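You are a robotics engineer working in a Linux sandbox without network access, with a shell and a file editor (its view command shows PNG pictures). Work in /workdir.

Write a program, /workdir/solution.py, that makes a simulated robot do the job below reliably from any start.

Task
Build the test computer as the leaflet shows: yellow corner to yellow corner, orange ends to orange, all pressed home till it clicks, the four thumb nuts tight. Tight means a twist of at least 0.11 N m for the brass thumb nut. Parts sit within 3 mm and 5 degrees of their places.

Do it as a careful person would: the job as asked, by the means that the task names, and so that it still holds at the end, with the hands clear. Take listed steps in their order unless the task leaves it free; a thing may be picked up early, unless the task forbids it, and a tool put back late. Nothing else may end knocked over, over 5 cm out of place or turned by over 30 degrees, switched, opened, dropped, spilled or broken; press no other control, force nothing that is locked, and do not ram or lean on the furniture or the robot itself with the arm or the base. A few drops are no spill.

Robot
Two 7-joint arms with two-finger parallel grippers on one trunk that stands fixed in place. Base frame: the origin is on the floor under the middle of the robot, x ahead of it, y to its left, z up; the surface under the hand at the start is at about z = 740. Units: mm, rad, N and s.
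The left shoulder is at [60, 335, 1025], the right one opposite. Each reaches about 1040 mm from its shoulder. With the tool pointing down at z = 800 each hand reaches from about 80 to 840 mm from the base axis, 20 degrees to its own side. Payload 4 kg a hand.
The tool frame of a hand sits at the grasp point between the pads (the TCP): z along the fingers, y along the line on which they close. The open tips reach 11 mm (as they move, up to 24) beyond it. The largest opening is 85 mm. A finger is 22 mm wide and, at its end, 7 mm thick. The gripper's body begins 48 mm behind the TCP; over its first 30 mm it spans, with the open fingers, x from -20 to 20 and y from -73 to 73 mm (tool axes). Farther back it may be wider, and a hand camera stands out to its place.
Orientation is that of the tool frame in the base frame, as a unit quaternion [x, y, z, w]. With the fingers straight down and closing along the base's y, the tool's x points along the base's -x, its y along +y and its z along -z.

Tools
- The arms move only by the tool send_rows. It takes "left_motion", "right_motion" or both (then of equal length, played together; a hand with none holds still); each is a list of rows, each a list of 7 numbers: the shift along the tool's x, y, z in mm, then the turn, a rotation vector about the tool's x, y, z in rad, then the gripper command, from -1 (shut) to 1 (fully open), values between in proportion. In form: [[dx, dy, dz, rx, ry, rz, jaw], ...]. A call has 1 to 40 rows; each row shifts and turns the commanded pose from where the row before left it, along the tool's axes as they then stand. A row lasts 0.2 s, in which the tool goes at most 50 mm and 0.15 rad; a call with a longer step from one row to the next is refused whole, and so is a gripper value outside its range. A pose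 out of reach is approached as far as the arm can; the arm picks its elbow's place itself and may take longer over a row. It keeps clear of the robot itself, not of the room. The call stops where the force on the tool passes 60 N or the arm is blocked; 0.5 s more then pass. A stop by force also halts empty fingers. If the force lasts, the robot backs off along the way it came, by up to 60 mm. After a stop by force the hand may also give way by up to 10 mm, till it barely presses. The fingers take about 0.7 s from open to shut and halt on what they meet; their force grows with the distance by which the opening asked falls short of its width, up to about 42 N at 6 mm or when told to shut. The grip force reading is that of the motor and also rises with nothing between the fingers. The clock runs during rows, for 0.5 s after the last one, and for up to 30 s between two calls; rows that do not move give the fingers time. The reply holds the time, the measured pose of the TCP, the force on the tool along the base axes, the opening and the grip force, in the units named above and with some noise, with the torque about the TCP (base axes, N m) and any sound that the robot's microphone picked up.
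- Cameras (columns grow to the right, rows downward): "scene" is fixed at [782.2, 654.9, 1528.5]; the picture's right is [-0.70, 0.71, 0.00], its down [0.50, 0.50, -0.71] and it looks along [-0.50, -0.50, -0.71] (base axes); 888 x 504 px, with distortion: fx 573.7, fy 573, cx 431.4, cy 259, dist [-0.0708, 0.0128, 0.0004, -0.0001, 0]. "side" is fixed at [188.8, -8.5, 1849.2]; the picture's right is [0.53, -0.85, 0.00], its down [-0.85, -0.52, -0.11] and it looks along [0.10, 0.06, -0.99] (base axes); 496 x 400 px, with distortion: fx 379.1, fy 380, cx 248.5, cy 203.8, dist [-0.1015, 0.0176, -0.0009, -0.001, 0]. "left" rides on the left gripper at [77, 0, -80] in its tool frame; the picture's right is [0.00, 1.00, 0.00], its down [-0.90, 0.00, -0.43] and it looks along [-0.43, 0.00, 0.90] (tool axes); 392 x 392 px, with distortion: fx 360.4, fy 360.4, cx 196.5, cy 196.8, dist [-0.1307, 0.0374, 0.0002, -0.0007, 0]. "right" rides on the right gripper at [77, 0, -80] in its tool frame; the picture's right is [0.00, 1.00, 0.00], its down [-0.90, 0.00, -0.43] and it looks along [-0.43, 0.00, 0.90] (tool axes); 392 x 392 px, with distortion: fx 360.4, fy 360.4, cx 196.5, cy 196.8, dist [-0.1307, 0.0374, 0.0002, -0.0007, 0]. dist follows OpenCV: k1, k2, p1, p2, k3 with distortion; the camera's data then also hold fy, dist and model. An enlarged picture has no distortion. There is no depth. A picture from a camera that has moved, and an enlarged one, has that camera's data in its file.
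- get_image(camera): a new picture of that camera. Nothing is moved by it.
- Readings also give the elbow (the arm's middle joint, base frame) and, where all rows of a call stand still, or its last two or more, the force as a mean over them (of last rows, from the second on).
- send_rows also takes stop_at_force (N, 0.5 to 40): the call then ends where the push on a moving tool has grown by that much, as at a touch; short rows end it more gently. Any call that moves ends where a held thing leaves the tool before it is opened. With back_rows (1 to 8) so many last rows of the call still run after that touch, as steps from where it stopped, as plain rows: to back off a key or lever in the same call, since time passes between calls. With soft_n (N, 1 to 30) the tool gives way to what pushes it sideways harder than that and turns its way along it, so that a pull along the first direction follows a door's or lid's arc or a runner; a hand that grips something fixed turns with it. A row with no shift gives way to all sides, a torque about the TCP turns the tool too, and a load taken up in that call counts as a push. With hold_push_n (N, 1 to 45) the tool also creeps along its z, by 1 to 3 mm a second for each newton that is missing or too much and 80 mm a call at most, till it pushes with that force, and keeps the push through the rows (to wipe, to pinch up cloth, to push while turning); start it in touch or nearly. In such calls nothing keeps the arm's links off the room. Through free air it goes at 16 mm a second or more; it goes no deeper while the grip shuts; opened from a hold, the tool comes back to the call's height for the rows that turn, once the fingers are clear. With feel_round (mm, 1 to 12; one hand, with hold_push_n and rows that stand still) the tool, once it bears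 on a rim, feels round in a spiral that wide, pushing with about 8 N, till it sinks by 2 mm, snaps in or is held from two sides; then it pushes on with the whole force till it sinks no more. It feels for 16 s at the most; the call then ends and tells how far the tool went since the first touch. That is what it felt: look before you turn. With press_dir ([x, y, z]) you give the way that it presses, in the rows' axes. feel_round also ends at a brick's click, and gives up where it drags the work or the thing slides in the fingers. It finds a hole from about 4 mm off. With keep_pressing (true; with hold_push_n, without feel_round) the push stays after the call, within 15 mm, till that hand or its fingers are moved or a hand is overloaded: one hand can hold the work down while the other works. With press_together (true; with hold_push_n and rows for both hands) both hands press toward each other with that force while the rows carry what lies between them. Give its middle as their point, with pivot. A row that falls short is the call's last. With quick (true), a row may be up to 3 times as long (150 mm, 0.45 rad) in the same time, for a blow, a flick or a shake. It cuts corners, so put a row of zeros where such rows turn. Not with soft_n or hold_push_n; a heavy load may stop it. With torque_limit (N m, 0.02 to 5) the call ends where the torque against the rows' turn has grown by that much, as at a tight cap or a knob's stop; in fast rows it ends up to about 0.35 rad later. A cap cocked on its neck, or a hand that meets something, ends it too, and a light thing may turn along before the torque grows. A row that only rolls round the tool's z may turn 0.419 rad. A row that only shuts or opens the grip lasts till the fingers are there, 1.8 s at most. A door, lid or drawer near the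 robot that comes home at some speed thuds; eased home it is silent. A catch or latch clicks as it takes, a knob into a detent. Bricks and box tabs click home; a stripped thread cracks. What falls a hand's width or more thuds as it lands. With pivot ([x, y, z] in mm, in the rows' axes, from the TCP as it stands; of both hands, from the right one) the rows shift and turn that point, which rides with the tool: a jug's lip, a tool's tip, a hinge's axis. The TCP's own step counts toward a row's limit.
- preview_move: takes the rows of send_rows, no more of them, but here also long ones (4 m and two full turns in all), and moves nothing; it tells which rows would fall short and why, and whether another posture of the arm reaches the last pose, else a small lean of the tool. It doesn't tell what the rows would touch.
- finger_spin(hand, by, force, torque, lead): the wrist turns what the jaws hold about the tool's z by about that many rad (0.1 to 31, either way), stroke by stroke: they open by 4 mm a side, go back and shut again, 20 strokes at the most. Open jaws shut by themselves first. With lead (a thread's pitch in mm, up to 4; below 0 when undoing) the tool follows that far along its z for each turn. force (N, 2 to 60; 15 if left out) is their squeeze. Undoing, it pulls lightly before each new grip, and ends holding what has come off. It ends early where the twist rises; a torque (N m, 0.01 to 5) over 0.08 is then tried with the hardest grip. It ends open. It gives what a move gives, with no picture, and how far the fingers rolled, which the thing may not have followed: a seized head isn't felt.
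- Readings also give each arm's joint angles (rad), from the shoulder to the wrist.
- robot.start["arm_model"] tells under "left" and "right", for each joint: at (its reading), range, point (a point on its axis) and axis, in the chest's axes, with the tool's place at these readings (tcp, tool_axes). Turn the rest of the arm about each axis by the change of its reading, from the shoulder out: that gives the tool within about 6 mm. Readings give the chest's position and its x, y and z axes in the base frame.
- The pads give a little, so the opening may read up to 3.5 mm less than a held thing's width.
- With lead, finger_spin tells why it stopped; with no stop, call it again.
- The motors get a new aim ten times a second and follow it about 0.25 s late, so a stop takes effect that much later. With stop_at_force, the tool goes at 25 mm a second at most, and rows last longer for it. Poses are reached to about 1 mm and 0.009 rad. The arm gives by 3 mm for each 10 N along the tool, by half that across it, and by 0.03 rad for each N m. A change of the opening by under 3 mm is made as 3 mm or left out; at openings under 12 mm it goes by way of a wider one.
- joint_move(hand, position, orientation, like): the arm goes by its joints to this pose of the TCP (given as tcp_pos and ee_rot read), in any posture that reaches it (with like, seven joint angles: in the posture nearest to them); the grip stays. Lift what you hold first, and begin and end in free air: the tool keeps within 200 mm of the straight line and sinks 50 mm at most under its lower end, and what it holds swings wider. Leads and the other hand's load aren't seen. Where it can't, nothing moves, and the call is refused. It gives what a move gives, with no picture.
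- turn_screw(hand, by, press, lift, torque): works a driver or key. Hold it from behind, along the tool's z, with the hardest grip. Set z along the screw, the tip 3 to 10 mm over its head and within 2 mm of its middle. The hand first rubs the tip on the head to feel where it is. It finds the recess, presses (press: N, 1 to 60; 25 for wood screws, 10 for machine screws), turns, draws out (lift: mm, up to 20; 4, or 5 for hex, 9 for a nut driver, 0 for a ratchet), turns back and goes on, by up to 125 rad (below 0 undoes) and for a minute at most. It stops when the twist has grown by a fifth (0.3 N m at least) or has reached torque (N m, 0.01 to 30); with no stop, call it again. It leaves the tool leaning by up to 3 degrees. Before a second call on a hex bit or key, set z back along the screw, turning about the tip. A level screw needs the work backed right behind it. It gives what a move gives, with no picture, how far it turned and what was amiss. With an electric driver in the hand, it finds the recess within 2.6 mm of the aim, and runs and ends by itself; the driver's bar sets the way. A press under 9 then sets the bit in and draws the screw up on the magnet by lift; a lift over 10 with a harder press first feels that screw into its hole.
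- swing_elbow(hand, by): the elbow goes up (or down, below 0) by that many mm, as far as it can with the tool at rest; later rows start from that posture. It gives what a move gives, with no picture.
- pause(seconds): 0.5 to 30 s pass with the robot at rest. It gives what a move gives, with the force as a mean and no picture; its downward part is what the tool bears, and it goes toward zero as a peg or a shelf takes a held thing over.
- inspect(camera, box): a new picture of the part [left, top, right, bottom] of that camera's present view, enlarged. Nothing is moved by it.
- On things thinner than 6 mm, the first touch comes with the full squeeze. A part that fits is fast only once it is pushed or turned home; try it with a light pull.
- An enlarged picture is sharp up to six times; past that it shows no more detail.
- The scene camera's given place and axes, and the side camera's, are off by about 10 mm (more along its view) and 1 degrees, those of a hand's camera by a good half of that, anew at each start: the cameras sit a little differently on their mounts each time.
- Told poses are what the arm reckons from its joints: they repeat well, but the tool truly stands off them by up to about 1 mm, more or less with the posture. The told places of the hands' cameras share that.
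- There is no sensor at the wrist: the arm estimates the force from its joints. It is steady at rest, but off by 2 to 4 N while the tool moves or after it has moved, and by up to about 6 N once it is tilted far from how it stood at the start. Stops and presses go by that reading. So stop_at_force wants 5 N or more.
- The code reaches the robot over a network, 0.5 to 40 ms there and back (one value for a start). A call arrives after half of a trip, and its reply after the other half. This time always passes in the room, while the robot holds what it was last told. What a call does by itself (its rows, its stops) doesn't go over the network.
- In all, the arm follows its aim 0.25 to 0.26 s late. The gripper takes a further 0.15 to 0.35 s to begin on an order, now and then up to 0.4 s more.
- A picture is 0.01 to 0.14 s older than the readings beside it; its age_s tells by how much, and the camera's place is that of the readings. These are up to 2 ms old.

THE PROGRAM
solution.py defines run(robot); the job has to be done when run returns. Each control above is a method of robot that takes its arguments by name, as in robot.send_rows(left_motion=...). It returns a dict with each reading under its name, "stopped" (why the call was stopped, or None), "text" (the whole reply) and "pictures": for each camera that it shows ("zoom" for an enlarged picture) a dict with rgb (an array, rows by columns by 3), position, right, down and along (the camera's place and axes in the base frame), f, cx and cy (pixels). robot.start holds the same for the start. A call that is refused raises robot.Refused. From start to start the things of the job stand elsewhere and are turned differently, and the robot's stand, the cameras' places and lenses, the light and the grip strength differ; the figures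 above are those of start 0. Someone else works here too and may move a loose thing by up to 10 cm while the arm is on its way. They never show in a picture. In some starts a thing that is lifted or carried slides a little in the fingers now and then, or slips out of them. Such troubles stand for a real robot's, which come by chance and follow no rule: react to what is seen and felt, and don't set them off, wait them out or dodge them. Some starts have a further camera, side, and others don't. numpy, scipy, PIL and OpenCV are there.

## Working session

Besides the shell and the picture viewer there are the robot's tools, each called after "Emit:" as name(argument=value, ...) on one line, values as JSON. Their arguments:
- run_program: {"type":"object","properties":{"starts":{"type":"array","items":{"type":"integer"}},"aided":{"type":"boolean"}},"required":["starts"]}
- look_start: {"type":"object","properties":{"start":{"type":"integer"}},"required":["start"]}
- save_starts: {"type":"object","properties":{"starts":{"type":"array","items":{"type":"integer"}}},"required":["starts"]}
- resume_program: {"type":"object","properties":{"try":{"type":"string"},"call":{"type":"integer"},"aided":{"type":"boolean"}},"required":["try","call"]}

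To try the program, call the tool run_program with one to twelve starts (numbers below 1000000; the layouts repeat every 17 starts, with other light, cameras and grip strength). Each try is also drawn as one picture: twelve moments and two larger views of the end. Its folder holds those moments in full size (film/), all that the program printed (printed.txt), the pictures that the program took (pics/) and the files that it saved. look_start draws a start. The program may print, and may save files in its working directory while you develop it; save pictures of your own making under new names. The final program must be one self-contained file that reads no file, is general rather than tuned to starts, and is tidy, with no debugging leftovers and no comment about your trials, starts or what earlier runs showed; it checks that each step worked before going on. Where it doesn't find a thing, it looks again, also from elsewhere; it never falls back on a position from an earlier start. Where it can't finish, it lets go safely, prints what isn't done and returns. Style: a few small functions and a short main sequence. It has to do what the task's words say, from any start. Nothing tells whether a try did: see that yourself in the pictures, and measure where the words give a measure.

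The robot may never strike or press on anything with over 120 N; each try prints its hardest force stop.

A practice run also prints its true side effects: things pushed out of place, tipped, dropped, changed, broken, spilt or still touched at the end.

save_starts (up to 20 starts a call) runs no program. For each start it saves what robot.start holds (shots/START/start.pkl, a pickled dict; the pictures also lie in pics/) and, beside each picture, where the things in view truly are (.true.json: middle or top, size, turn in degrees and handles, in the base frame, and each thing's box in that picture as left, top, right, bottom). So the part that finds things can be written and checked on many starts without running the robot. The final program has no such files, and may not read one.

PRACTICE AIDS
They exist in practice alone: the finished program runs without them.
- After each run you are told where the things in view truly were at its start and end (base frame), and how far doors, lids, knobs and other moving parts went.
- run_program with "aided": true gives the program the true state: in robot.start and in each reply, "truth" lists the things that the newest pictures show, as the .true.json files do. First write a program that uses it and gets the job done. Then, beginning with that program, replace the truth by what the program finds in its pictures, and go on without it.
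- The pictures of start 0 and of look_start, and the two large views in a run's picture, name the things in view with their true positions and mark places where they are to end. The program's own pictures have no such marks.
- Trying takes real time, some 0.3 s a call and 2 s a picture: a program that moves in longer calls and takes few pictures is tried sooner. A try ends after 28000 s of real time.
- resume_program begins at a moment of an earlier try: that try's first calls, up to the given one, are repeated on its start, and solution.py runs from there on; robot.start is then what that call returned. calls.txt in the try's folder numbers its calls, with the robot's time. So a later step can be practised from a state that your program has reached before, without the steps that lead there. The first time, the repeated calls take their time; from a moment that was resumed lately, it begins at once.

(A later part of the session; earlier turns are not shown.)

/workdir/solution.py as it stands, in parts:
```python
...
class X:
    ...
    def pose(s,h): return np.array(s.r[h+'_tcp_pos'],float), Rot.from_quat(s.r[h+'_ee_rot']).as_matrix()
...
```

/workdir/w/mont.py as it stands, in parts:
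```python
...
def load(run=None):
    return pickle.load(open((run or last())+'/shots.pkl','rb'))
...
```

```bash
cd /workdir
mkdir -p w/src; cat > w/src/a_geometry.py <<'E'
import itertools

import cv2
import numpy as np
from scipy.spatial.transform import Rotation


class Trouble(Exception):
    """A step did not come out as it should."""


# ---------------------------------------------------------------- poses (4 x 4 matrices, mm)

def shift(x=0.0, y=0.0, z=0.0):
    T = np.eye(4)
    T[:3, 3] = x, y, z
    return T


def twist(v):
    """The pose with shift v[:3] and rotation vector v[3:]."""
    T = shift(*v[:3])
    T[:3, :3] = cv2.Rodrigues(np.array(v[3:6], float))[0]
    return T


def untwist(T):
    return np.r_[T[:3, 3], Rotation.from_matrix(T[:3, :3]).as_rotvec()]


def turn(axis, degrees):
    return twist(np.radians(degrees) * np.eye(6)[3 + "xyz".index(axis)])


def inv(T):
    back = np.eye(4)
    back[:3, :3] = T[:3, :3].T
    back[:3, 3] = -T[:3, 3] @ T[:3, :3]
    return back


def carry(T, points):
    return np.asarray(points, float) @ T[:3, :3].T + T[:3, 3]


def apart(A, B):
    """Distance (mm) and angle (degrees) between two poses."""
    v = untwist(inv(A) @ B)
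    return np.linalg.norm(v[:3]), np.degrees(np.linalg.norm(v[3:]))


def unit(v):
    return v / np.maximum(np.linalg.norm(v, axis=-1, keepdims=True), 1e-9)


DOWN = turn("y", 180)


# ---------------------------------------------------------------- solids made of boxes and upright rods

def box(x, y, z):
    """A box; each extent is a (from, to) pair, or a width centred on zero."""
    lo, hi = np.array([e if isinstance(e, tuple) else (-e / 2, e / 2) for e in (x, y, z)], float).T
    return np.r_[(lo + hi) / 2, np.abs(hi - lo) / 2, 0]


def block(x, y, dx, dy, z):
    return box((x - dx / 2, x + dx / 2), (y - dy / 2, y + dy / 2), z)


def rod(x, y, diameter, z):
    return np.r_[block(x, y, diameter, diameter, z)[:6], 1]


CORNERS = np.array(list(itertools.product((-1, 1), repeat=3)), float)


class Solid:
    """Pieces fill space; marks only add edges to be seen, such as prints and mouths of slots."""

    def __init__(self, pieces, marks=(), spacing=1.0):
        self.pieces, self.spacing = np.array(pieces), spacing
        self.drawn = np.array([*pieces, *marks])
        self.corners = (self.pieces[:, None, :3] + CORNERS * self.pieces[:, None, 3:6]).reshape(-1, 3)
        self.middle = (self.corners.min(0) + self.corners.max(0)) / 2
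        self.radius = np.linalg.norm(self.corners - self.middle, axis=1).max()
        self.fixed = np.vstack([self.creases(k) for k in range(len(self.drawn))])

    def along(self, half):
        n = int(2 * half / self.spacing)
        return (np.arange(n) + 0.5) * 2 / max(n, 1) - 1

    def creases(self, k):
        """Rows of piece number, place in the piece (-1..1) and direction of the edge."""
        half, rows = self.drawn[k, 3:6], [np.zeros((0, 7))]
        sides = [(-1, 1) if h else (1,) for h in half]
        if self.drawn[k, 6]:
            a = np.pi * self.along(np.pi * half[0])
            rows += [np.c_[a * 0 + k, np.cos(a), np.sin(a), a * 0 + z, -np.sin(a), np.cos(a), a * 0] for z in sides[2]]
            return np.vstack(rows)
        for axis in range(3):
            t = self.along(half[axis])
            for corner in itertools.product(*[(0,) if i == axis else sides[i] for i in range(3)]):
                rows.append(np.r_[k, corner, np.eye(3)[axis]] + t[:, None] * np.eye(7)[1 + axis])
        return np.vstack(rows)

    def edges(self, eye):
        """Edge rows, as of creases, with their points, for the edges that show from eye."""
        rows = [self.fixed]
        for k in np.flatnonzero(self.pieces[:, 6]):
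            way, t = eye[:2] - self.pieces[k, :2], self.along(self.pieces[k, 5])
            spread = np.arccos(min(1.0, self.pieces[k, 3] / max(np.hypot(*way), 1e-6)))
            for a in np.arctan2(way[1], way[0]) + np.array([-spread, spread]):
                rows.append(np.array([k, np.cos(a), np.sin(a), 0, 0, 0, 1]) + t[:, None] * np.eye(7)[3])
        rows = np.vstack(rows)
        piece = self.drawn[rows[:, 0].astype(int)]
        points = piece[:, :3] + rows[:, 1:4] * piece[:, 3:6]
        shown = ~self.hides(points, eye)
        return rows[shown], points[shown]

    def hides(self, points, eye, grow=-0.03):
        """Which points have a piece between them and the eye."""
        start = (points[:, None] - self.pieces[:, :3]).astype(np.float32)
        way = (unit(eye - points)[:, None] + 1e-7).astype(np.float32)
        half = (self.pieces[:, 3:6] + grow).astype(np.float32)
        mid, reach = -start / way, half / np.abs(way)
        enter, leave = (mid - reach).max(2), (mid + reach).min(2)
        rods = self.pieces[:, 6] > 0
        if rods.any():
            flat, across = way[..., :2], start[:, rods, :2]
            a = (flat ** 2).sum(2) + 1e-12
            mid = -(flat * across).sum(2) / a
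            square = mid ** 2 - ((across ** 2).sum(2) - half[rods, 0] ** 2) / a
            reach = np.sign(square) * np.sqrt(np.abs(square))
            enter[:, rods] = np.maximum(enter[:, rods], mid - reach)
            leave[:, rods] = np.minimum(leave[:, rods], mid + reach)
        return ((leave > np.maximum(enter, 0)) & (enter < np.linalg.norm(eye - points, axis=1)[:, None])).any(1)

    def at(self, T):
        """The pieces as rows of middle, half sizes and axes, in the frame that T leads to."""
        return np.c_[carry(T, self.pieces[:, :3]), self.pieces[:, 3:6], np.tile(T[:3, :3].T.ravel(), (len(self.pieces), 1))]


def gaps(first, second):
    """For each box of first, its least gap to the boxes of second (separating axes)."""
    between = second[None, :, :3] - first[:, None, :3]
    size = np.linalg.norm(first[:, 3:6], axis=1)[:, None] + np.linalg.norm(second[:, 3:6], axis=1)
    gap = np.linalg.norm(between, axis=2) - size
    i, j = np.nonzero(gap < 30)
    A, B = first[i, 6:].reshape(-1, 3, 3), second[j, 6:].reshape(-1, 3, 3)
    axes = unit(np.concatenate([A, B, np.cross(A[:, :, None], B[:, None] + 1e-5).reshape(-1, 9, 3)], axis=1))
    spans = np.abs(axes @ A.transpose(0, 2, 1)) @ first[i, 3:6, None] + np.abs(axes @ B.transpose(0, 2, 1)) @ second[j, 3:6, None]
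    gap[i, j] = (np.abs(axes @ between[i, j, :, None]) - spans).max(axis=(1, 2), initial=-np.inf)
    return gap.min(axis=1, initial=np.inf)
E
cat > w/src/c_vision.py <<'E'


# ---------------------------------------------------------------- pictures

class View:
    """An enlarged picture with the true pose of its camera."""

    def __init__(self, picture, pose, screens=()):
        self.rgb, self.pose, self.screens = picture["rgb"], pose, list(screens)
        self.f, self.centre = picture["f"], np.array([picture["cx"], picture["cy"]]) - 0.5
        self.size = np.array(self.rgb.shape[1::-1])
        self.smooth = cv2.GaussianBlur(self.rgb.astype(np.float32), (0, 0), 0.9)
        self.slopes = [cv2.Sobel(self.smooth, -1, *d, scale=1 / 8) for d in ((1, 0), (0, 1))]

    def project(self, points):
        c = carry(inv(self.pose), points)
        return self.centre + self.f * c[..., :2] / np.maximum(c[..., 2:], 1.0)

    def inside(self, pixels, rim=3):
        return np.all((pixels > rim) & (pixels < self.size - 1 - rim), axis=-1)

    def on_level(self, pixels, z):
        """Where the rays through these pixels meet the height z."""
        flat = (np.asarray(pixels) - self.centre) / self.f
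        ray = np.concatenate([flat, flat[..., :1] * 0 + 1], axis=-1) @ self.pose[:3, :3].T
        return self.pose[:3, 3] + ray * (z - self.pose[2, 3]) / ray[..., 2:]

    def shows(self, points):
        """Which points are in the picture and not behind one of the known things."""
        shown = self.inside(self.project(points))
        for solid, T in self.screens:
            back = inv(T)
            shown[shown] = ~solid.hides(carry(back, points[shown]), carry(back, self.pose[:3, 3]), 0.15)
        return shown

    def outline(self, solid, T):
        """The solid's visible edges: their rows, points, pixels and normals in the picture."""
        rows, points = solid.edges(carry(inv(T), self.pose[:3, 3]))
        points = carry(T, points)
        shown = self.shows(points)
        rows, points = rows[shown], points[shown]
        pixels = self.project(points)
        along = unit(self.project(points + 0.1 * rows[:, 4:] @ T[:3, :3].T) - pixels)
        return rows, points, pixels, along[:, ::-1] * (1, -1)

    def contrast(self, pixels, normals):
        """The slope of colour across the given normals, less that along the edges."""
        gx, gy = (sample(s, pixels) for s in self.slopes)
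        nx, ny = normals[..., :1], normals[..., 1:]
        across, along = (np.sqrt(((gx * a + gy * b) ** 2).sum(-1)) for a, b in ((nx, ny), (ny, -nx)))
        return np.maximum(across - along, 0)

    def nearest_edges(self, pixels, normals, reach):
        """Per pixel, how far along its normal the likeliest edge lies, and how distinct that is."""
        steps = np.arange(-int(reach) - 2, int(reach) + 3, dtype=np.float32)
        c = self.contrast(pixels[:, None] + steps[:, None] * normals[:, None], normals[:, None])
        before, here, after = c[:, :-2], c[:, 1:-1], c[:, 2:]
        distinct = here / (here + FAINT) * ((here >= before) & (here > after))
        best = (distinct * np.exp(-(steps[1:-1] / reach) ** 2)).argmax(1)
        before, here, after, distinct = (a[np.arange(len(c)), best] for a in (before, here, after, distinct))
        return steps[1:-1][best] + np.clip((after - before) / (4 * here - 2 * before - 2 * after + 1e-6), -1, 1), distinct


FAINT = 4.0


def sample(image, pixels):
    grid = np.asarray(pixels, np.float32).reshape(len(pixels), -1, 2)
    return cv2.remap(image, grid, None, cv2.INTER_LINEAR).reshape(*pixels.shape[:-1], *image.shape[2:])


def fit(solid, T, views, reach, loose=(20, 20, 20, 30, 30, 30), slack=0.02, rounds=8):
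    """Pull the pose T until the solid's edges lie on those in the views; give it with the share of edges met.

    Edges are first sought within reach mm. The pose may leave T by about loose (mm and degrees, in its own
    axes), and each camera may be about slack mm beside its place.
    """
    first, offsets = T @ shift(*solid.middle), np.zeros((len(views), 2))
    stiff = np.r_[1 / np.square(np.r_[loose[:3], np.radians(loose[3:])]), np.full(offsets.size, slack ** -2.0)]
    met = np.zeros(2)
    for left in np.linspace(1, 0, rounds):
        centre = T @ shift(*solid.middle)
        H, g = np.diag(stiff), -stiff * np.r_[untwist(inv(first) @ centre), offsets.ravel()]
        met = np.zeros(2)
        for k, view in enumerate(views):
            _, points, pixels, normals = view.outline(solid, T)
            if len(points) < 5:
                continue
            ray = carry(inv(view.pose), points)
            scale = view.f / ray[:, 2].mean()
            window = 1.5 * max(reach * scale / 1.5, 1) ** left
            miss, distinct = view.nearest_edges(pixels + offsets[k] * scale, normals, window)
            pull = np.c_[normals, -(normals * ray[:, :2]).sum(1) / ray[:, 2]] * view.f / ray[:, 2:]
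            pull = pull @ view.pose[:3, :3].T @ T[:3, :3]
            J = np.zeros((len(points), len(g)))
            J[:, :6] = np.c_[pull, np.cross(carry(inv(centre), points), pull)]
            J[:, 6 + 2 * k:8 + 2 * k] = normals * scale
            weight = distinct ** 2 / (1 + (2 * miss / window) ** 2) / (window ** 2 * 4)
            H, g = H + J.T @ (J * weight[:, None]), g + J.T @ (weight * miss)
            met += (distinct * np.exp(-(miss / max(1.5, 0.15 * scale)) ** 2)).sum(), len(points)
        step = np.linalg.solve(H, g)
        T, offsets = centre @ twist(step) @ shift(*-solid.middle), offsets + step[6:].reshape(-1, 2)
    return T, met[0] / max(met[1], 30)
E
cat > w/src/d_arm.py <<'E'


# ---------------------------------------------------------------- one arm with its gripper and camera

class Linkage:
    """The kinematics of one arm, in the base frame."""

    def __init__(self, start, side):
        model, chest = start["arm_model"][side], np.array(start["chest position"])
        self.zero, self.limits = np.array(model["at"]), np.array(model["range"])
        self.points, self.axes = np.array(model["point"]) + chest, unit(np.array(model["axis"]))
        self.tool = shift(*(chest + model["tcp"]))
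        self.tool[:3, :3] = np.array(model["tool_axes"]).T
        self.shoulder = self.points[1]

    def forward(self, q):
        """The tool's pose, and a point and the direction of each joint's axis."""
        turns = Rotation.from_rotvec(self.axes * (q - self.zero)[:, None]).as_matrix()
        R, t, points, axes = np.eye(3), np.zeros(3), np.zeros((7, 3)), np.zeros((7, 3))
        for i in range(7):
            points[i], axes[i] = R @ self.points[i] + t, R @ self.axes[i]
            R = R @ turns[i]
            t = points[i] - R @ self.points[i]
        T = shift(*t)
        T[:3, :3] = R
        return T @ self.tool, points, axes

    def solve(self, T):
        """Joint angles with the elbow up that reach T well inside their ranges, or None."""
        wrist = carry(T, (0, 0, -310)) - self.shoulder
        length = np.linalg.norm(wrist)
        if not 255 < length < 722:
            return None
        bend = np.arccos((length ** 2 - 421 ** 2 - 314 ** 2) / (2 * 421 * 314))
        lean = np.arccos(wrist[2] / length) - np.arcsin(314 * np.sin(bend) / length)
        q = np.array([np.arctan2(wrist[1], wrist[0]) * self.axes[0, 2], lean, 0, bend, 0, np.pi - lean - bend, 0])
        for _ in range(25):
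            now, points, axes = self.forward(q)
            error = np.r_[(T[:3, 3] - now[:3, 3]) / 300, untwist(T @ inv(now))[3:]]
            if np.abs(error).max() < 1e-3:
                q = (q + np.pi) % (2 * np.pi) - np.pi
                if q[5] < 0:
                    q[4:] = (q[4:] * (1, -1, 1) + (2 * np.pi, np.pi, 2 * np.pi)) % (2 * np.pi) - np.pi
                room = np.minimum(q - self.limits[:, 0], self.limits[:, 1] - q)
                return q if np.all(room > (0.3, 0.2, 0, 0.04, 0.3, 0.1, 0.25)) and q[5] > 0.3 else None
            J = np.delete(np.c_[np.cross(axes, now[:3, 3] - points) / 300, axes], 2, axis=0)
            step = np.linalg.solve(J @ J.T + 1e-3 * np.eye(6), J @ error)
            q += np.insert(step / max(1, np.abs(step).max()), 2, 0)
        return None


MOUNT = shift(77, 0, -80) @ turn("y", -25.4) @ turn("z", 90)


def camera_pose(picture):
    T = shift(*picture["position"])
    T[:3, :3] = Rotation.from_matrix(np.c_[picture["right"], picture["down"], picture["along"]]).as_matrix()
    return T
E
python3 - <<'E'
import pickle,numpy as np
exec(open('/workdir/w/src/a_geometry.py').read()+open('/workdir/w/src/d_arm.py').read())
np.set_printoptions(precision=4,suppress=True)
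M=[]
for s in range(17):
    d=pickle.load(open(f'/workdir/shots/{s}/start.pkl','rb'))
    for h in('left','right'):
        m=d['arm_model'][h]
        T=shift(*d[h+'_tcp_pos']);T[:3,:3]=Rotation.from_quat(d[h+'_ee_rot']).as_matrix()
        M.append(untwist(inv(MOUNT)@inv(T)@camera_pose(d['pictures'][h])))
M=np.array(M);print(M.mean(0),M.std(0)); print(MOUNT)
import time
L=Linkage(d,'right');t=time.time()
for yaw in range(-30,360,30):
    print(yaw,L.solve(shift(400,-200,800)@turn('z',yaw)@turn('x',20)@DOWN))
print(time.time()-t)
E
```

```text
[-0.1394  0.0214 -0.1418 -0.0017  0.0003 -0.0001] [0.459  0.6051 0.3848 0.0012 0.001  0.0011]
[[  0.      -0.9033  -0.4289  77.    ]
 [  1.       0.       0.       0.    ]
 [  0.      -0.4289   0.9033 -80.    ]
 [  0.       0.       0.       1.    ]]
-30 None
0 [ 0.0671  0.5571  0.      2.1995 -0.7998  0.496  -2.4776]
30 [ 0.0939  0.621   0.      2.024  -0.4973  0.7101 -2.2975]
60 [ 0.1737  0.6786  0.      1.8755 -0.2887  0.8802 -2.051 ]
90 [ 0.2809  0.7155  0.      1.7838 -0.1144  0.9817 -1.772 ]
120 [ 0.3981  0.722   0.      1.7677  0.0508  0.9991 -1.4805]
150 [ 0.511   0.6961  0.      1.8312  0.2198  0.9293 -1.1946]
180 [ 0.6035  0.6453  0.      1.9594  0.4098  0.7836 -0.9313]
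210 [ 0.6543  0.5819  0.      2.1277  0.6631  0.5829 -0.7169]
240 [ 0.6314  0.523   0.      2.2997  1.0884  0.3608 -0.6216]
270 None
300 None
330 None
0.02083897590637207
```

```bash
cd /workdir; python3 - <<'E'
import pickle,numpy as np
exec(open('/workdir/w/src/a_geometry.py').read()+open('/workdir/w/src/d_arm.py').read())
np.set_printoptions(precision=2,suppress=True,linewidth=200)
for run in ['004','005','006']:
    S=pickle.load(open(f'runs/{run}_start0/shots.pkl','rb'))
    for k,p in S.items():
        if not (k[0] in 'fg' and k[1]!='r' and k[1]!='a' and k[1]!='p' or k in('mb','mb22','pl','pl11','pa','pa32') or k.startswith('wifi')): continue
        T=shift(*p['tcp'][0]);T[:3,:3]=p['tcp'][1]
        print(run,k,untwist(inv(MOUNT)@inv(T)@camera_pose(p))*[1,1,1,1000,1000,1000],p['age_s'])
E
```

```text
004 mb [-0.59 -0.97 -0.3  -1.29 -0.05  0.74] 0.096
004 mb22 [-0.59 -1.07 -0.6  -2.39  1.    1.74] 0.083
004 pl [-0.84 -0.82 -0.26 -1.94 -0.3   0.48] 0.071
004 pl11 [-1.54 -1.12 -0.46 -1.94 -2.4   0.94] 0.072
004 pa [-0.08  0.18  0.18 -0.29  0.79 -0.73] 0.07
004 pa32 [-0.38  0.08  1.08 -0.09  3.09 -0.44] 0.094
005 f0 [ 0.02 -0.07  0.02 -1.69  0.71  1.3 ] 0.077
005 wifi_0 [ 0.02  0.21  0.16 -1.4   0.37  1.88] 0.091
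005 f60 [ 0.07  0.06 -0.12 -0.77  1.21 -0.06] 0.09
005 wifi_60 [ 0.07 -0.01 -0.19 -0.49  1.01 -0.02] 0.071
005 f90 [-0.1   0.13  0.09 -0.5   1.61  1.3 ] 0.071
005 wifi_90 [-0.1   0.13  0.09 -0.5   1.41  1.22] 0.095
005 f135 [ 0.17  0.21  0.18 -1.48  0.19  0.78] 0.094
005 wifi_135 [-0.05  0.18  0.16 -1.46  0.71  1.08] 0.085
005 f180 [-0.09  0.34  0.1  -1.24 -0.55  0.76] 0.081
005 wifi_180 [-0.09  0.34  0.1  -1.26 -0.58  0.89] 0.072
005 f225 [-0.1   0.02  0.13 -1.36 -0.    0.77] 0.069
005 wifi_225 [ 0.25  0.32 -0.28 -0.84 -1.85  2.23] 0.093
005 f270 [-0.39 -0.1   0.37 -1.31  0.4  -0.29] 0.072
005 wifi_270 [ 0.21  0.02 -0.26 -0.4  -1.26  0.67] 0.073
006 g0 [-1.09  0.64  0.51  0.95  0.47 -0.6 ] 0.067
006 g1 [-1.09  0.64  0.51  0.95  0.47 -0.6 ] 0.079
006 g2 [-1.09  0.64  0.51  0.95  0.47 -0.6 ] 0.093
006 g3 [-1.09  0.64  0.51  0.95  0.47 -0.6 ] 0.09
006 g4 [-1.09  0.64  0.51  0.95  0.47 -0.6 ] 0.082
006 g5 [-1.09  0.64  0.51  0.95  0.47 -0.6 ] 0.094
006 f1 [ 0.07  0.12  0.11 -1.16 -2.34  0.04] 0.072
006 f0.5 [ 0.27 -0.01 -0.07 -0.94 -2.19  0.01] 0.072
006 f0 [ 0.27  0.03  0.07 -1.25 -2.01  0.17] 0.083
006 f-0.5 [-0.03  0.03 -0.16 -1.16 -2.13 -0.02] 0.094
006 f-0.8 [ 0.07 -0.06  0.02 -1.16 -2.18 -0.23] 0.094
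006 f-1 [ 0.17  0.17  0.02 -1.12 -2.15 -0.34] 0.071
```

```bash
cd /workdir
python3 - <<'E'
s=open('/workdir/w/src/d_arm.py').read()
s=s[:s.index('MOUNT =')]+'''MOUNT = shift(77, 0, -80) @ turn("y", -25.45) @ turn("z", 90)


class Link:
    """The robot with its latest readings."""

    def __init__(self, robot):
        self.robot, self.readings = robot, robot.start

    def act(self, control, **arguments):
        try:
            self.readings = getattr(self.robot, control)(**arguments)
        except self.robot.Refused as refusal:
            raise Trouble(f"{control} was refused: {refusal}")
        return self.readings


class Hand:
    def __init__(self, link, side):
        self.link, self.side = link, side
        self.arm = Linkage(link.readings, side)
        self.lens = link.readings["pictures"][side]
        self.mount, self.opening = MOUNT, 85.0
        self.part = self.grip = None

    def read(self, name):
        return np.array(self.link.readings[f"{self.side}_{name}"], float)

    def tool(self):
        T = shift(*self.read("tcp_pos"))
        T[:3, :3] = Rotation.from_quat(self.read("ee_rot")).as_matrix()
        return T

    def send(self, steps, **options):
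        rows = [[*map(float, step), self.opening / 42.5 - 1] for step in steps]
        return self.link.act("send_rows", **{f"{self.side}_motion": rows}, **options)

    def follow(self, poses, stride=48, rest=1, **options):
        """Move through the poses; gives the last reply."""
        poses, steps = [self.tool(), *poses], []
        for A, B in zip(poses, poses[1:]):
            v = untwist(inv(A) @ B)
            n = int(max(np.linalg.norm(v[:3]) / stride, np.linalg.norm(v[3:]) / 0.145)) + 1
            steps += [np.r_[v[:3] / n @ twist(v * i / n)[:3, :3], v[3:] / n] for i in range(n)]
        steps += [np.zeros(6)] * rest
        for i in range(0, len(steps), 40):
            reply = self.send(steps[i:i + 40], **options)
            if reply["stopped"]:
                break
        return reply

    def way_to(self, T):
        """Tool poses on the way to T, along a straight line in joint angles."""
        q, goal = self.read("joint angles"), self.arm.solve(T)
        if goal is None:
            raise Trouble(f"out of the {self.side} arm's reach")
        fine = [self.arm.forward(q + (goal - q) * s)[0] for s in np.linspace(0, 1, 9)]
        n = int(max(max(d / 46, a / 8) for d, a in map(apart, fine, fine[1:])) * 8) + 1
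        first, last = untwist(inv(fine[0]) @ self.tool()), untwist(inv(fine[-1]) @ T)
        return [self.arm.forward(q + (goal - q) * s)[0] @ twist(first + (last - first) * s) for s in np.linspace(0, 1, n + 1)[1:]]

    def set_jaws(self, opening):
        self.opening = float(np.clip(opening, 0, 85))
        self.send([np.zeros(6)])

    def look(self, point, radius, screens=()):
        """An enlarged picture of a ball round the point."""
        ray = carry(inv(self.tool() @ self.mount), point)
        flat, (k1, k2) = ray[:2] / ray[2], self.lens["dist"][:2]
        square = min(flat @ flat, 1.0)
        centre = self.lens["f"] * flat * (1 + k1 * square + k2 * square ** 2) + (self.lens["cx"], self.lens["cy"])
        size = np.array(self.lens["rgb"].shape[1::-1])
        half = np.clip(self.lens["f"] * radius / ray[2], 32, size.min() / 2)
        centre = np.clip(centre, half, size - half)
        window = [int(round(v)) for v in (*(centre - half), *(centre + half))]
        picture = self.link.robot.inspect(camera=self.side, box=window)["pictures"]["zoom"]
        T = shift(*self.read("tcp_pos"))
        T[:3, :3] = Rotation.from_matrix(np.c_[picture["right"], picture["down"], picture["along"]] @ MOUNT[:3, :3].T).as_matrix()
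        view = View(picture, T @ self.mount, screens)
        view.tool = T
        return view


def viewpoint(point, distance, bearing, slant):
    """The tool pose from which the camera sees the point, looking toward bearing at slant degrees from plumb."""
    return shift(*point) @ turn("z", bearing) @ turn("y", 25.45 - slant) @ DOWN @ turn("y", 0) @ inv(MOUNT @ shift(z=distance) @ turn("z", -90) @ turn("y", 25.45))
'''
open('/workdir/w/src/d_arm.py','w').write(s)
E
cat > w/dev.py <<'E'


import pickle, time, os, sys
SHOTS = {}
LOG = open('log.txt', 'w')
def note(*a):
    with np.printoptions(precision=2, suppress=True, linewidth=200):
        print(*a, file=LOG, flush=True)
def keep(name, hand, view):
    SHOTS[name] = dict(rgb=view.rgb, f=view.f, cx=view.centre[0] + .5, cy=view.centre[1] + .5, tool=view.tool, side=hand.side, width=float(hand.read('width')), mount=hand.mount)
    return view
def save():
    pickle.dump(SHOTS, open('shots.pkl', 'wb'))
def dgo(hand, T, safe=900):
    try:
        r = hand.follow(hand.way_to(T), rest=2)
    except Trouble as t:
        note('dgo', t); return False
    note('dgo', hand.side, T[:3, 3], 'err', np.array(apart(T, hand.tool())), r['stopped'], hand.read('joint angles'), r['time_s'])
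    return apart(T, hand.tool())[0] < 10
E
cat > w/build.sh <<'E'
#!/bin/bash
# build.sh exp.py  -> solution.py = src + dev + exp
cd /workdir; cat w/src/[a-y]_*.py w/dev.py $1 > solution.py; python3 -m py_compile solution.py
E
chmod +x w/build.sh
cat > w/e1.py <<'E'
def run(robot):
    link=Link(robot); L,R=Hand(link,'left'),Hand(link,'right')
    note(viewpoint((400,0,750),300,0,0)@MOUNT, viewpoint((400,0,750),300,90,30)@MOUNT)
    for h in (L,R):
        dgo(h, shift(450,420 if h is L else -330,1080)@turn('z',90)@DOWN)
    def station(h,name,c,d,b,s,pts,rad):
        if dgo(h,viewpoint(c,d,b,s)):
            for i,p in enumerate(pts): keep(f'{name}_{b}_{s}_{i}',h,h.look(p,rad))
    def grid(c,dx,dy): return [np.add(c,(a,b,0)) for a in dx for b in dy]
    def fingers(h):
        for w in (85,45,0):
            h.set_jaws(w); link.act('pause',seconds=0.6)
            for s in ((-1,1) if w else (0,)):
                keep(f'fing{h.side}_{w}_{s}',h,h.look(carry(h.tool(),(0,s*(w/2+3),6+(85-w)/8)),22))
        h.set_jaws(85)
    c=(458,385,767)
    station(L,'mbL',c,290,20,0,grid(c,(-62,0,62),(-68,0,68)),42)
    for b,s in ((60,35),(150,30),(240,30),(300,35)):
        station(L,'mbL',c,290,b,s,grid(c,(-48,48),(-53,53)),62)
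    c=(458,130,760)
    for b,s in ((300,30),(200,0),(100,35),(20,30)):
        station(L,'plL',c,330,b,s,grid(c,(-55,55),(-60,60)),72)
    dgo(L, shift(450,130,1000)@turn('z',90)@DOWN); fingers(L)
    dgo(L, shift(450,480,1080)@turn('z',90)@DOWN)
    c=(458,385,767)
    for b,s in ((90,45),(70,35),(120,40)):
        station(R,'mbR',c,330,b,s,grid(c,(-48,48),(-53,53)),62)
    c=(458,130,760)
    for b,s in ((90,20),(200,0),(300,20)):
        station(R,'plR',c,330,b,s,grid(c,(-55,55),(-60,60)),72)
    dgo(R, shift(450,100,1000)@turn('z',270)@DOWN); fingers(R)
    save()
E
python3 - <<'E'
s=open('/workdir/w/src/d_arm.py').read()
i=s.index('    return shift(*point) @ turn("z", bearing)')
s=s[:i]+'    return shift(*point) @ turn("z", bearing) @ turn("y", -slant) @ DOWN @ turn("z", 90) @ shift(z=-distance) @ inv(MOUNT)\n'
open('/workdir/w/src/d_arm.py','w').write(s)
import numpy as np
exec(open('/workdir/w/src/a_geometry.py').read()+s)
np.set_printoptions(precision=2,suppress=True)
print(viewpoint((400,0,750),300,0,25.45)); print(viewpoint((400,0,750),300,90,0))
E
w/build.sh w/e1.py
```

```text
[[ -1.    -0.     0.   348.08]
 [  0.     1.    -0.    -0.  ]
 [ -0.     0.    -1.   940.89]
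 [  0.     0.     0.     1.  ]]
[[ -0.    -1.    -0.   400.  ]
 [ -0.9    0.    -0.43  35.15]
 [  0.43   0.    -0.9  944.67]
 [  0.     0.     0.     1.  ]]
```

Emit:
run_program(starts=[0,11])

```text
start 0: the program ran to its end; ended at 76 s after 89 calls; force stops 0; side effects: none; picture: runs/008_start0/film.png
truly, at the start (base frame, mm): green mainboard middle [458.0, 385.0, 782.0], turned -90.0 degrees; processor middle [340.0, -90.0, 767.0], turned -90.0 degrees; brass thumb nut middle [396.0, 513.0, 758.0], turned -24.0 degrees; brass thumb nut middle [254.0, 494.0, 758.0], turned 117.0 degrees; brass thumb nut middle [313.0, 381.0, 758.0], turned -80.0 degrees; brass thumb nut middle [263.0, 126.0, 758.0], turned 103.0 degrees; socket frame middle [336.0, -172.0, 764.0], turned -90.0 degrees; chipset heat sink middle [290.0, -301.0, 757.0], turned -140.0 degrees; wireless module middle [249.0, 22.0, 755.0], turned -122.0 degrees; security module middle [270.0, -145.0, 769.0], turned -90.0 degrees; beeper module middle [338.0, -299.0, 757.0], turned 58.0 degrees; boot stick middle [270.0, -255.0, 778.0], turned -90.0 degrees; white memory module middle [443.0, -236.0, 769.0], turned -90.0 degrees; white memory module middle [443.0, -284.0, 769.0], turned -90.0 degrees; tower cooler middle [453.0, -95.0, 808.0], turned -90.0 degrees; cooler fan middle [596.0, -191.0, 781.0], turned 178.0 degrees
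truly, at the end (base frame, mm): green mainboard middle [458.0, 385.0, 782.0], turned -90.0 degrees; processor middle [340.0, -90.0, 767.0], turned -90.0 degrees; brass thumb nut middle [396.0, 513.0, 758.0], turned -24.0 degrees; brass thumb nut middle [254.0, 494.0, 758.0], turned 117.0 degrees; brass thumb nut middle [313.0, 381.0, 758.0], turned -80.0 degrees; brass thumb nut middle [263.0, 126.0, 758.0], turned 103.0 degrees; socket frame middle [336.0, -172.0, 764.0], turned -90.0 degrees; chipset heat sink middle [290.0, -301.0, 757.0], turned -140.0 degrees; wireless module middle [249.0, 22.0, 755.0], turned -122.0 degrees; security module middle [270.0, -145.0, 769.0], turned -90.0 degrees; beeper module middle [338.0, -299.0, 757.0], turned 58.0 degrees; boot stick middle [270.0, -255.0, 778.0], turned -90.0 degrees; white memory module middle [443.0, -236.0, 769.0], turned -90.0 degrees; white memory module middle [443.0, -284.0, 769.0], turned -90.0 degrees; tower cooler middle [453.0, -95.0, 808.0], turned -90.0 degrees; cooler fan middle [596.0, -191.0, 781.0], turned 178.0 degrees

start 11: the program ran to its end; ended at 76 s after 89 calls; force stops 0; side effects: none; picture: runs/008_start11/film.png
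truly, at the start (base frame, mm): green mainboard middle [458.0, 385.0, 782.0], turned -90.0 degrees; processor middle [340.0, -90.0, 767.0], turned -90.0 degrees; brass thumb nut middle [323.0, 398.0, 758.0], turned 36.0 degrees; brass thumb nut middle [254.0, 445.0, 758.0], turned -72.0 degrees; brass thumb nut middle [291.0, 497.0, 758.0], turned -174.0 degrees; brass thumb nut middle [258.0, 325.0, 758.0], turned 102.0 degrees; socket frame middle [336.0, -172.0, 764.0], turned -90.0 degrees; chipset heat sink middle [267.0, -290.0, 760.0], turned -2.0 degrees; wireless module middle [229.0, -161.0, 752.0], turned 41.0 degrees; security module middle [270.0, -145.0, 769.0], turned -90.0 degrees; beeper module middle [295.0, -227.0, 757.0], turned -65.0 degrees; boot stick middle [270.0, -255.0, 778.0], turned -90.0 degrees; white memory module middle [443.0, -236.0, 769.0], turned -90.0 degrees; white memory module middle [443.0, -284.0, 769.0], turned -90.0 degrees; tower cooler middle [453.0, -95.0, 808.0], turned -90.0 degrees; cooler fan middle [453.0, -178.0, 792.0], turned -90.0 degrees
truly, at the end (base frame, mm): green mainboard middle [458.0, 385.0, 782.0], turned -90.0 degrees; processor middle [340.0, -90.0, 767.0], turned -90.0 degrees; brass thumb nut middle [323.0, 398.0, 758.0], turned 36.0 degrees; brass thumb nut middle [254.0, 445.0, 758.0], turned -72.0 degrees; brass thumb nut middle [291.0, 497.0, 758.0], turned -174.0 degrees; brass thumb nut middle [258.0, 325.0, 758.0], turned 102.0 degrees; socket frame middle [336.0, -172.0, 764.0], turned -90.0 degrees; chipset heat sink middle [267.0, -290.0, 760.0], turned -2.0 degrees; wireless module middle [229.0, -161.0, 752.0], turned 41.0 degrees; security module middle [270.0, -145.0, 769.0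], turned -90.0 degrees; beeper module middle [295.0, -227.0, 757.0], turned -65.0 degrees; boot stick middle [270.0, -255.0, 778.0], turned -90.0 degrees; white memory module middle [443.0, -236.0, 769.0], turned -90.0 degrees; white memory module middle [443.0, -284.0, 769.0], turned -90.0 degrees; tower cooler middle [453.0, -95.0, 808.0], turned -90.0 degrees; cooler fan middle [453.0, -178.0, 792.0], turned -90.0 degrees
```

```bash
cd /workdir; grep dgo runs/008_start0/log.txt | cut -c1-170
```

```text
dgo left [ 450.  420. 1080.] err [0.45 0.41] None [-0.33  0.22 -0.12  1.5   0.02  1.43  1.78] 3.4
dgo right [ 450. -330. 1080.] err [0.51 0.16] None [ 0.12  0.19  0.16  1.54 -0.03  1.42 -1.53] 11.1
dgo out of the left arm's reach
dgo left [419.43 318.2  938.44] err [1.14 0.52] None [-0.06  0.23 -0.28  2.    0.3   0.88  1.7 ] 13.0
dgo left [511.6  354.05 944.51] err [0.74 0.37] None [0.   0.48 0.04 1.57 0.02 1.16 0.56] 16.5
dgo left [488.95 438.6  944.51] err [0.73 0.46] None [-0.02  0.46  0.41  1.63 -0.25  1.15 -0.55] 19.9
dgo left [419.43 451.8  938.44] err [0.73 0.44] None [ 0.02  0.32  0.63  1.93 -0.42  1.01 -1.27] 22.6
dgo left [417.05 200.92 972.15] err [1.71 0.23] None [ 0.75  0.23  0.55  1.89 -0.21  1.01 -2.21] 24.8
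dgo left [424.97 117.98 984.67] err [0.69 0.37] None [ 1.02  0.22  0.24  1.94  0.47  0.86 -1.42] 28.7
dgo left [475.38  31.45 964.2 ] err [0.83 0.22] None [ 0.58  0.64 -0.2   1.24  0.22  1.4   0.6 ] 32.7
dgo left [381.04 101.99 972.15] err [0.88 0.29] None [ 0.21  0.31 -0.6   1.8   0.28  1.07  1.88] 36.0
dgo left [ 450.  130. 1000.] err [0.77 0.2 ] None [ 0.24  0.37 -0.32  1.57  0.12  1.22  0.99] 39.0
dgo left [ 450.  480. 1080.] err [1.62 0.23] None [-0.47  0.26 -0.14  1.45  0.04  1.44  1.9 ] 51.2
dgo right [458.   250.99 950.72] err [0.22 0.3 ] None [ 0.86  0.84 -0.03  0.94 -0.21  1.1  -2.38] 55.4
dgo out of the right arm's reach
dgo out of the right arm's reach
dgo right [458.    86.19 983.15] err [0.94 0.31] None [ 0.89  0.74  0.11  0.96 -0.01  1.51 -2.37] 57.2
dgo right [424.97 117.98 984.67] err [0.6  0.38] None [ 0.88  0.48 -0.24  1.55  0.54  0.85 -1.03] 61.3
dgo right [436.09 167.94 983.15] err [0.76 0.19] None [ 0.62  0.89 -0.73  0.85  0.47  1.5   0.95] 65.3
dgo right [ 450.  100. 1000.] err [0.75 0.49] None [ 0.56  0.77 -0.64  1.    0.42  1.49  0.49] 67.4
```

```bash
cd /workdir; cat > w/tools.py <<'E'
import glob,pickle,sys,os,re,time
import numpy as np
for _f in sorted(glob.glob('/workdir/w/src/[a-y]_*.py')): exec(compile(open(_f).read(),_f,'exec'))
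from PIL import Image,ImageDraw
from scipy.optimize import least_squares
np.set_printoptions(precision=2,suppress=True,linewidth=200)
def load(run): return pickle.load(open(glob.glob(f'/workdir/runs/{run}')[0]+'/shots.pkl','rb'))
def mkview(p,mount=None,screens=()):
    v=View(p,p['tool']@(p['mount'] if mount is None else mount),screens); v.tool=p['tool']; return v
def mont(ims,cols,out='/workdir/w/a.png',names=None,scale=1):
    w=max(i.shape[1] for i in ims);h=max(i.shape[0] for i in ims)
    W=Image.new('RGB',(w*cols,h*((len(ims)+cols-1)//cols)))
    for k,i in enumerate(ims):
        im=Image.fromarray(np.ascontiguousarray(i))
        if names: ImageDraw.Draw(im).text((3,3),names[k],fill=(255,0,255))
        W.paste(im,((k%cols)*w,(k//cols)*h))
    if scale!=1: W=W.resize((int(W.width*scale),int(W.height*scale)),Image.LANCZOS)
    W.save(out)
def overlay(v,things,k=1,gain=1):
    im=cv2.resize(np.clip(v.rgb.astype(float)*gain,0,255).astype(np.uint8),None,fx=k,fy=k,interpolation=cv2.INTER_CUBIC)
    for j,(s,T) in enumerate(things):
        for u in v.outline(s,T)[2]:
            x,y=np.round((u+.5)*k-.5).astype(int); im[y:y+1+(k>1),x:x+1+(k>1)]=[(255,0,255),(0,255,0),(0,255,255)][j%3]
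    return im
def ortho(views,T,ar,br,res,tick=10,gain=1):
    "plane z=0 of frame T; image columns = frame x (ar), rows = frame y (br)"
    a=np.arange(*ar,res);b=np.arange(*br,res);A,B=np.meshgrid(a,b);P=carry(T,np.stack([A,B,A*0],-1))
    im=np.zeros(A.shape+(3,),np.uint8);best=np.full(A.shape,-1e9)
    for v in views:
        u=v.project(P);q=np.where(v.inside(u,1),-np.abs(u-v.size/2).max(-1),-2e9);m=q>best
        im[m]=sample(np.clip(v.rgb*float(gain),0,255).astype(np.uint8),u)[m];best=np.maximum(best,q)
    im=Image.fromarray(im);d=ImageDraw.Draw(im)
    xs=np.arange(np.ceil(ar[0]/tick)*tick,ar[1],tick);ys=np.arange(np.ceil(br[0]/tick)*tick,br[1],tick)
    for x in xs:
        d.text(((x-ar[0])/res-6,1),'%g'%x,fill=(255,255,0))
        for y in ys: d.rectangle([(x-ar[0])/res,(y-br[0])/res]*2,fill=(255,0,255)); d.point([((x-ar[0])/res+i,(y-br[0])/res+j) for i,j in((1,0),(-1,0),(0,1),(0,-1))],fill=(255,0,255))
    for y in ys: d.text((1,(y-br[0])/res-5),'%g'%y,fill=(255,255,0))
    return np.array(im)
E
cat > w/t1.py <<'E'
exec(open('/workdir/w/tools.py').read())
S=load('008_start0')
# rough hand-eye from matches on ortho-rectified board pictures
ks=[k for k in S if k.startswith('mbL')]
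st=sorted({k.rsplit('_',1)[0] for k in ks})
V={s:[mkview(S[k]) for k in ks if k.startswith(s+'_')] for s in st}
sift=cv2.SIFT_create(contrastThreshold=0.02)
F={}
for s in st:
    im=ortho(V[s],shift(458,385,767),(-115,115),(-125,125),0.25,tick=1000)
    kp,de=sift.detectAndCompute(cv2.cvtColor(im,cv2.COLOR_RGB2GRAY),None)
    F[s]=(np.array([k.pt for k in kp])*0.25+(458-115,385-125),de)
pairs=[]
for a,b in itertools.combinations(st,2):
    m=cv2.BFMatcher().knnMatch(F[a][1],F[b][1],k=2)
    m=[x for x,y in m if x.distance<0.75*y.distance]
    A=np.array([F[a][0][x.queryIdx] for x in m]);B=np.array([F[b][0][x.trainIdx] for x in m])
    H,ok=cv2.findHomography(A,B,cv2.RANSAC,0.4);ok=ok.ravel()>0
    print(a,b,ok.sum())
    pairs.append((a,b,*[carry(inv(V[s][0].pose),np.c_[P[ok],np.full(ok.sum(),767)]) for s,P in((a,A),(b,B))]))
def res(x):
    out=[]
    for a,b,ra,rb in pairs:
        P=[]
        for s,r in((a,ra),(b,rb)):
            T=V[s][0].pose@twist(x);d=r@T[:3,:3].T;P.append(T[:3,3]+d*(x[6]-T[2,3])/d[:,2:])
        out.append((P[0]-P[1])[:,:2].ravel())
    return np.concatenate(out+[[(x[6]-766.6)*30]])
o=least_squares(res,[0,0,0,0,0,0,767],loss='soft_l1',f_scale=0.3,x_scale=[1,1,1,.003,.003,.003,1])
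print(o.x*[1,1,1,57.3,57.3,57.3,1],np.std(o.fun))
M=MOUNT@twist(o.x);np.save('w/mountL0.npy',M)
for s in st[:1]:
    Image.fromarray(ortho([mkview(S[k],M) for k in ks if k.startswith(s+'_')],shift(458,385,766.6),(-105,105),(-115,115),0.18,gain=1.3)).save('w/a.png');print(s)
E
python3 w/t1.py
```

```text
mbL_150_30 mbL_240_30 165
mbL_150_30 mbL_300_35 147
mbL_150_30 mbL_60_35 150
mbL_240_30 mbL_300_35 168
mbL_240_30 mbL_60_35 153
mbL_300_35 mbL_60_35 184
[  1.81  -0.67   5.58  -0.09  -0.18   0.02 766.6 ] 0.09327593125175242
mbL_150_30
```

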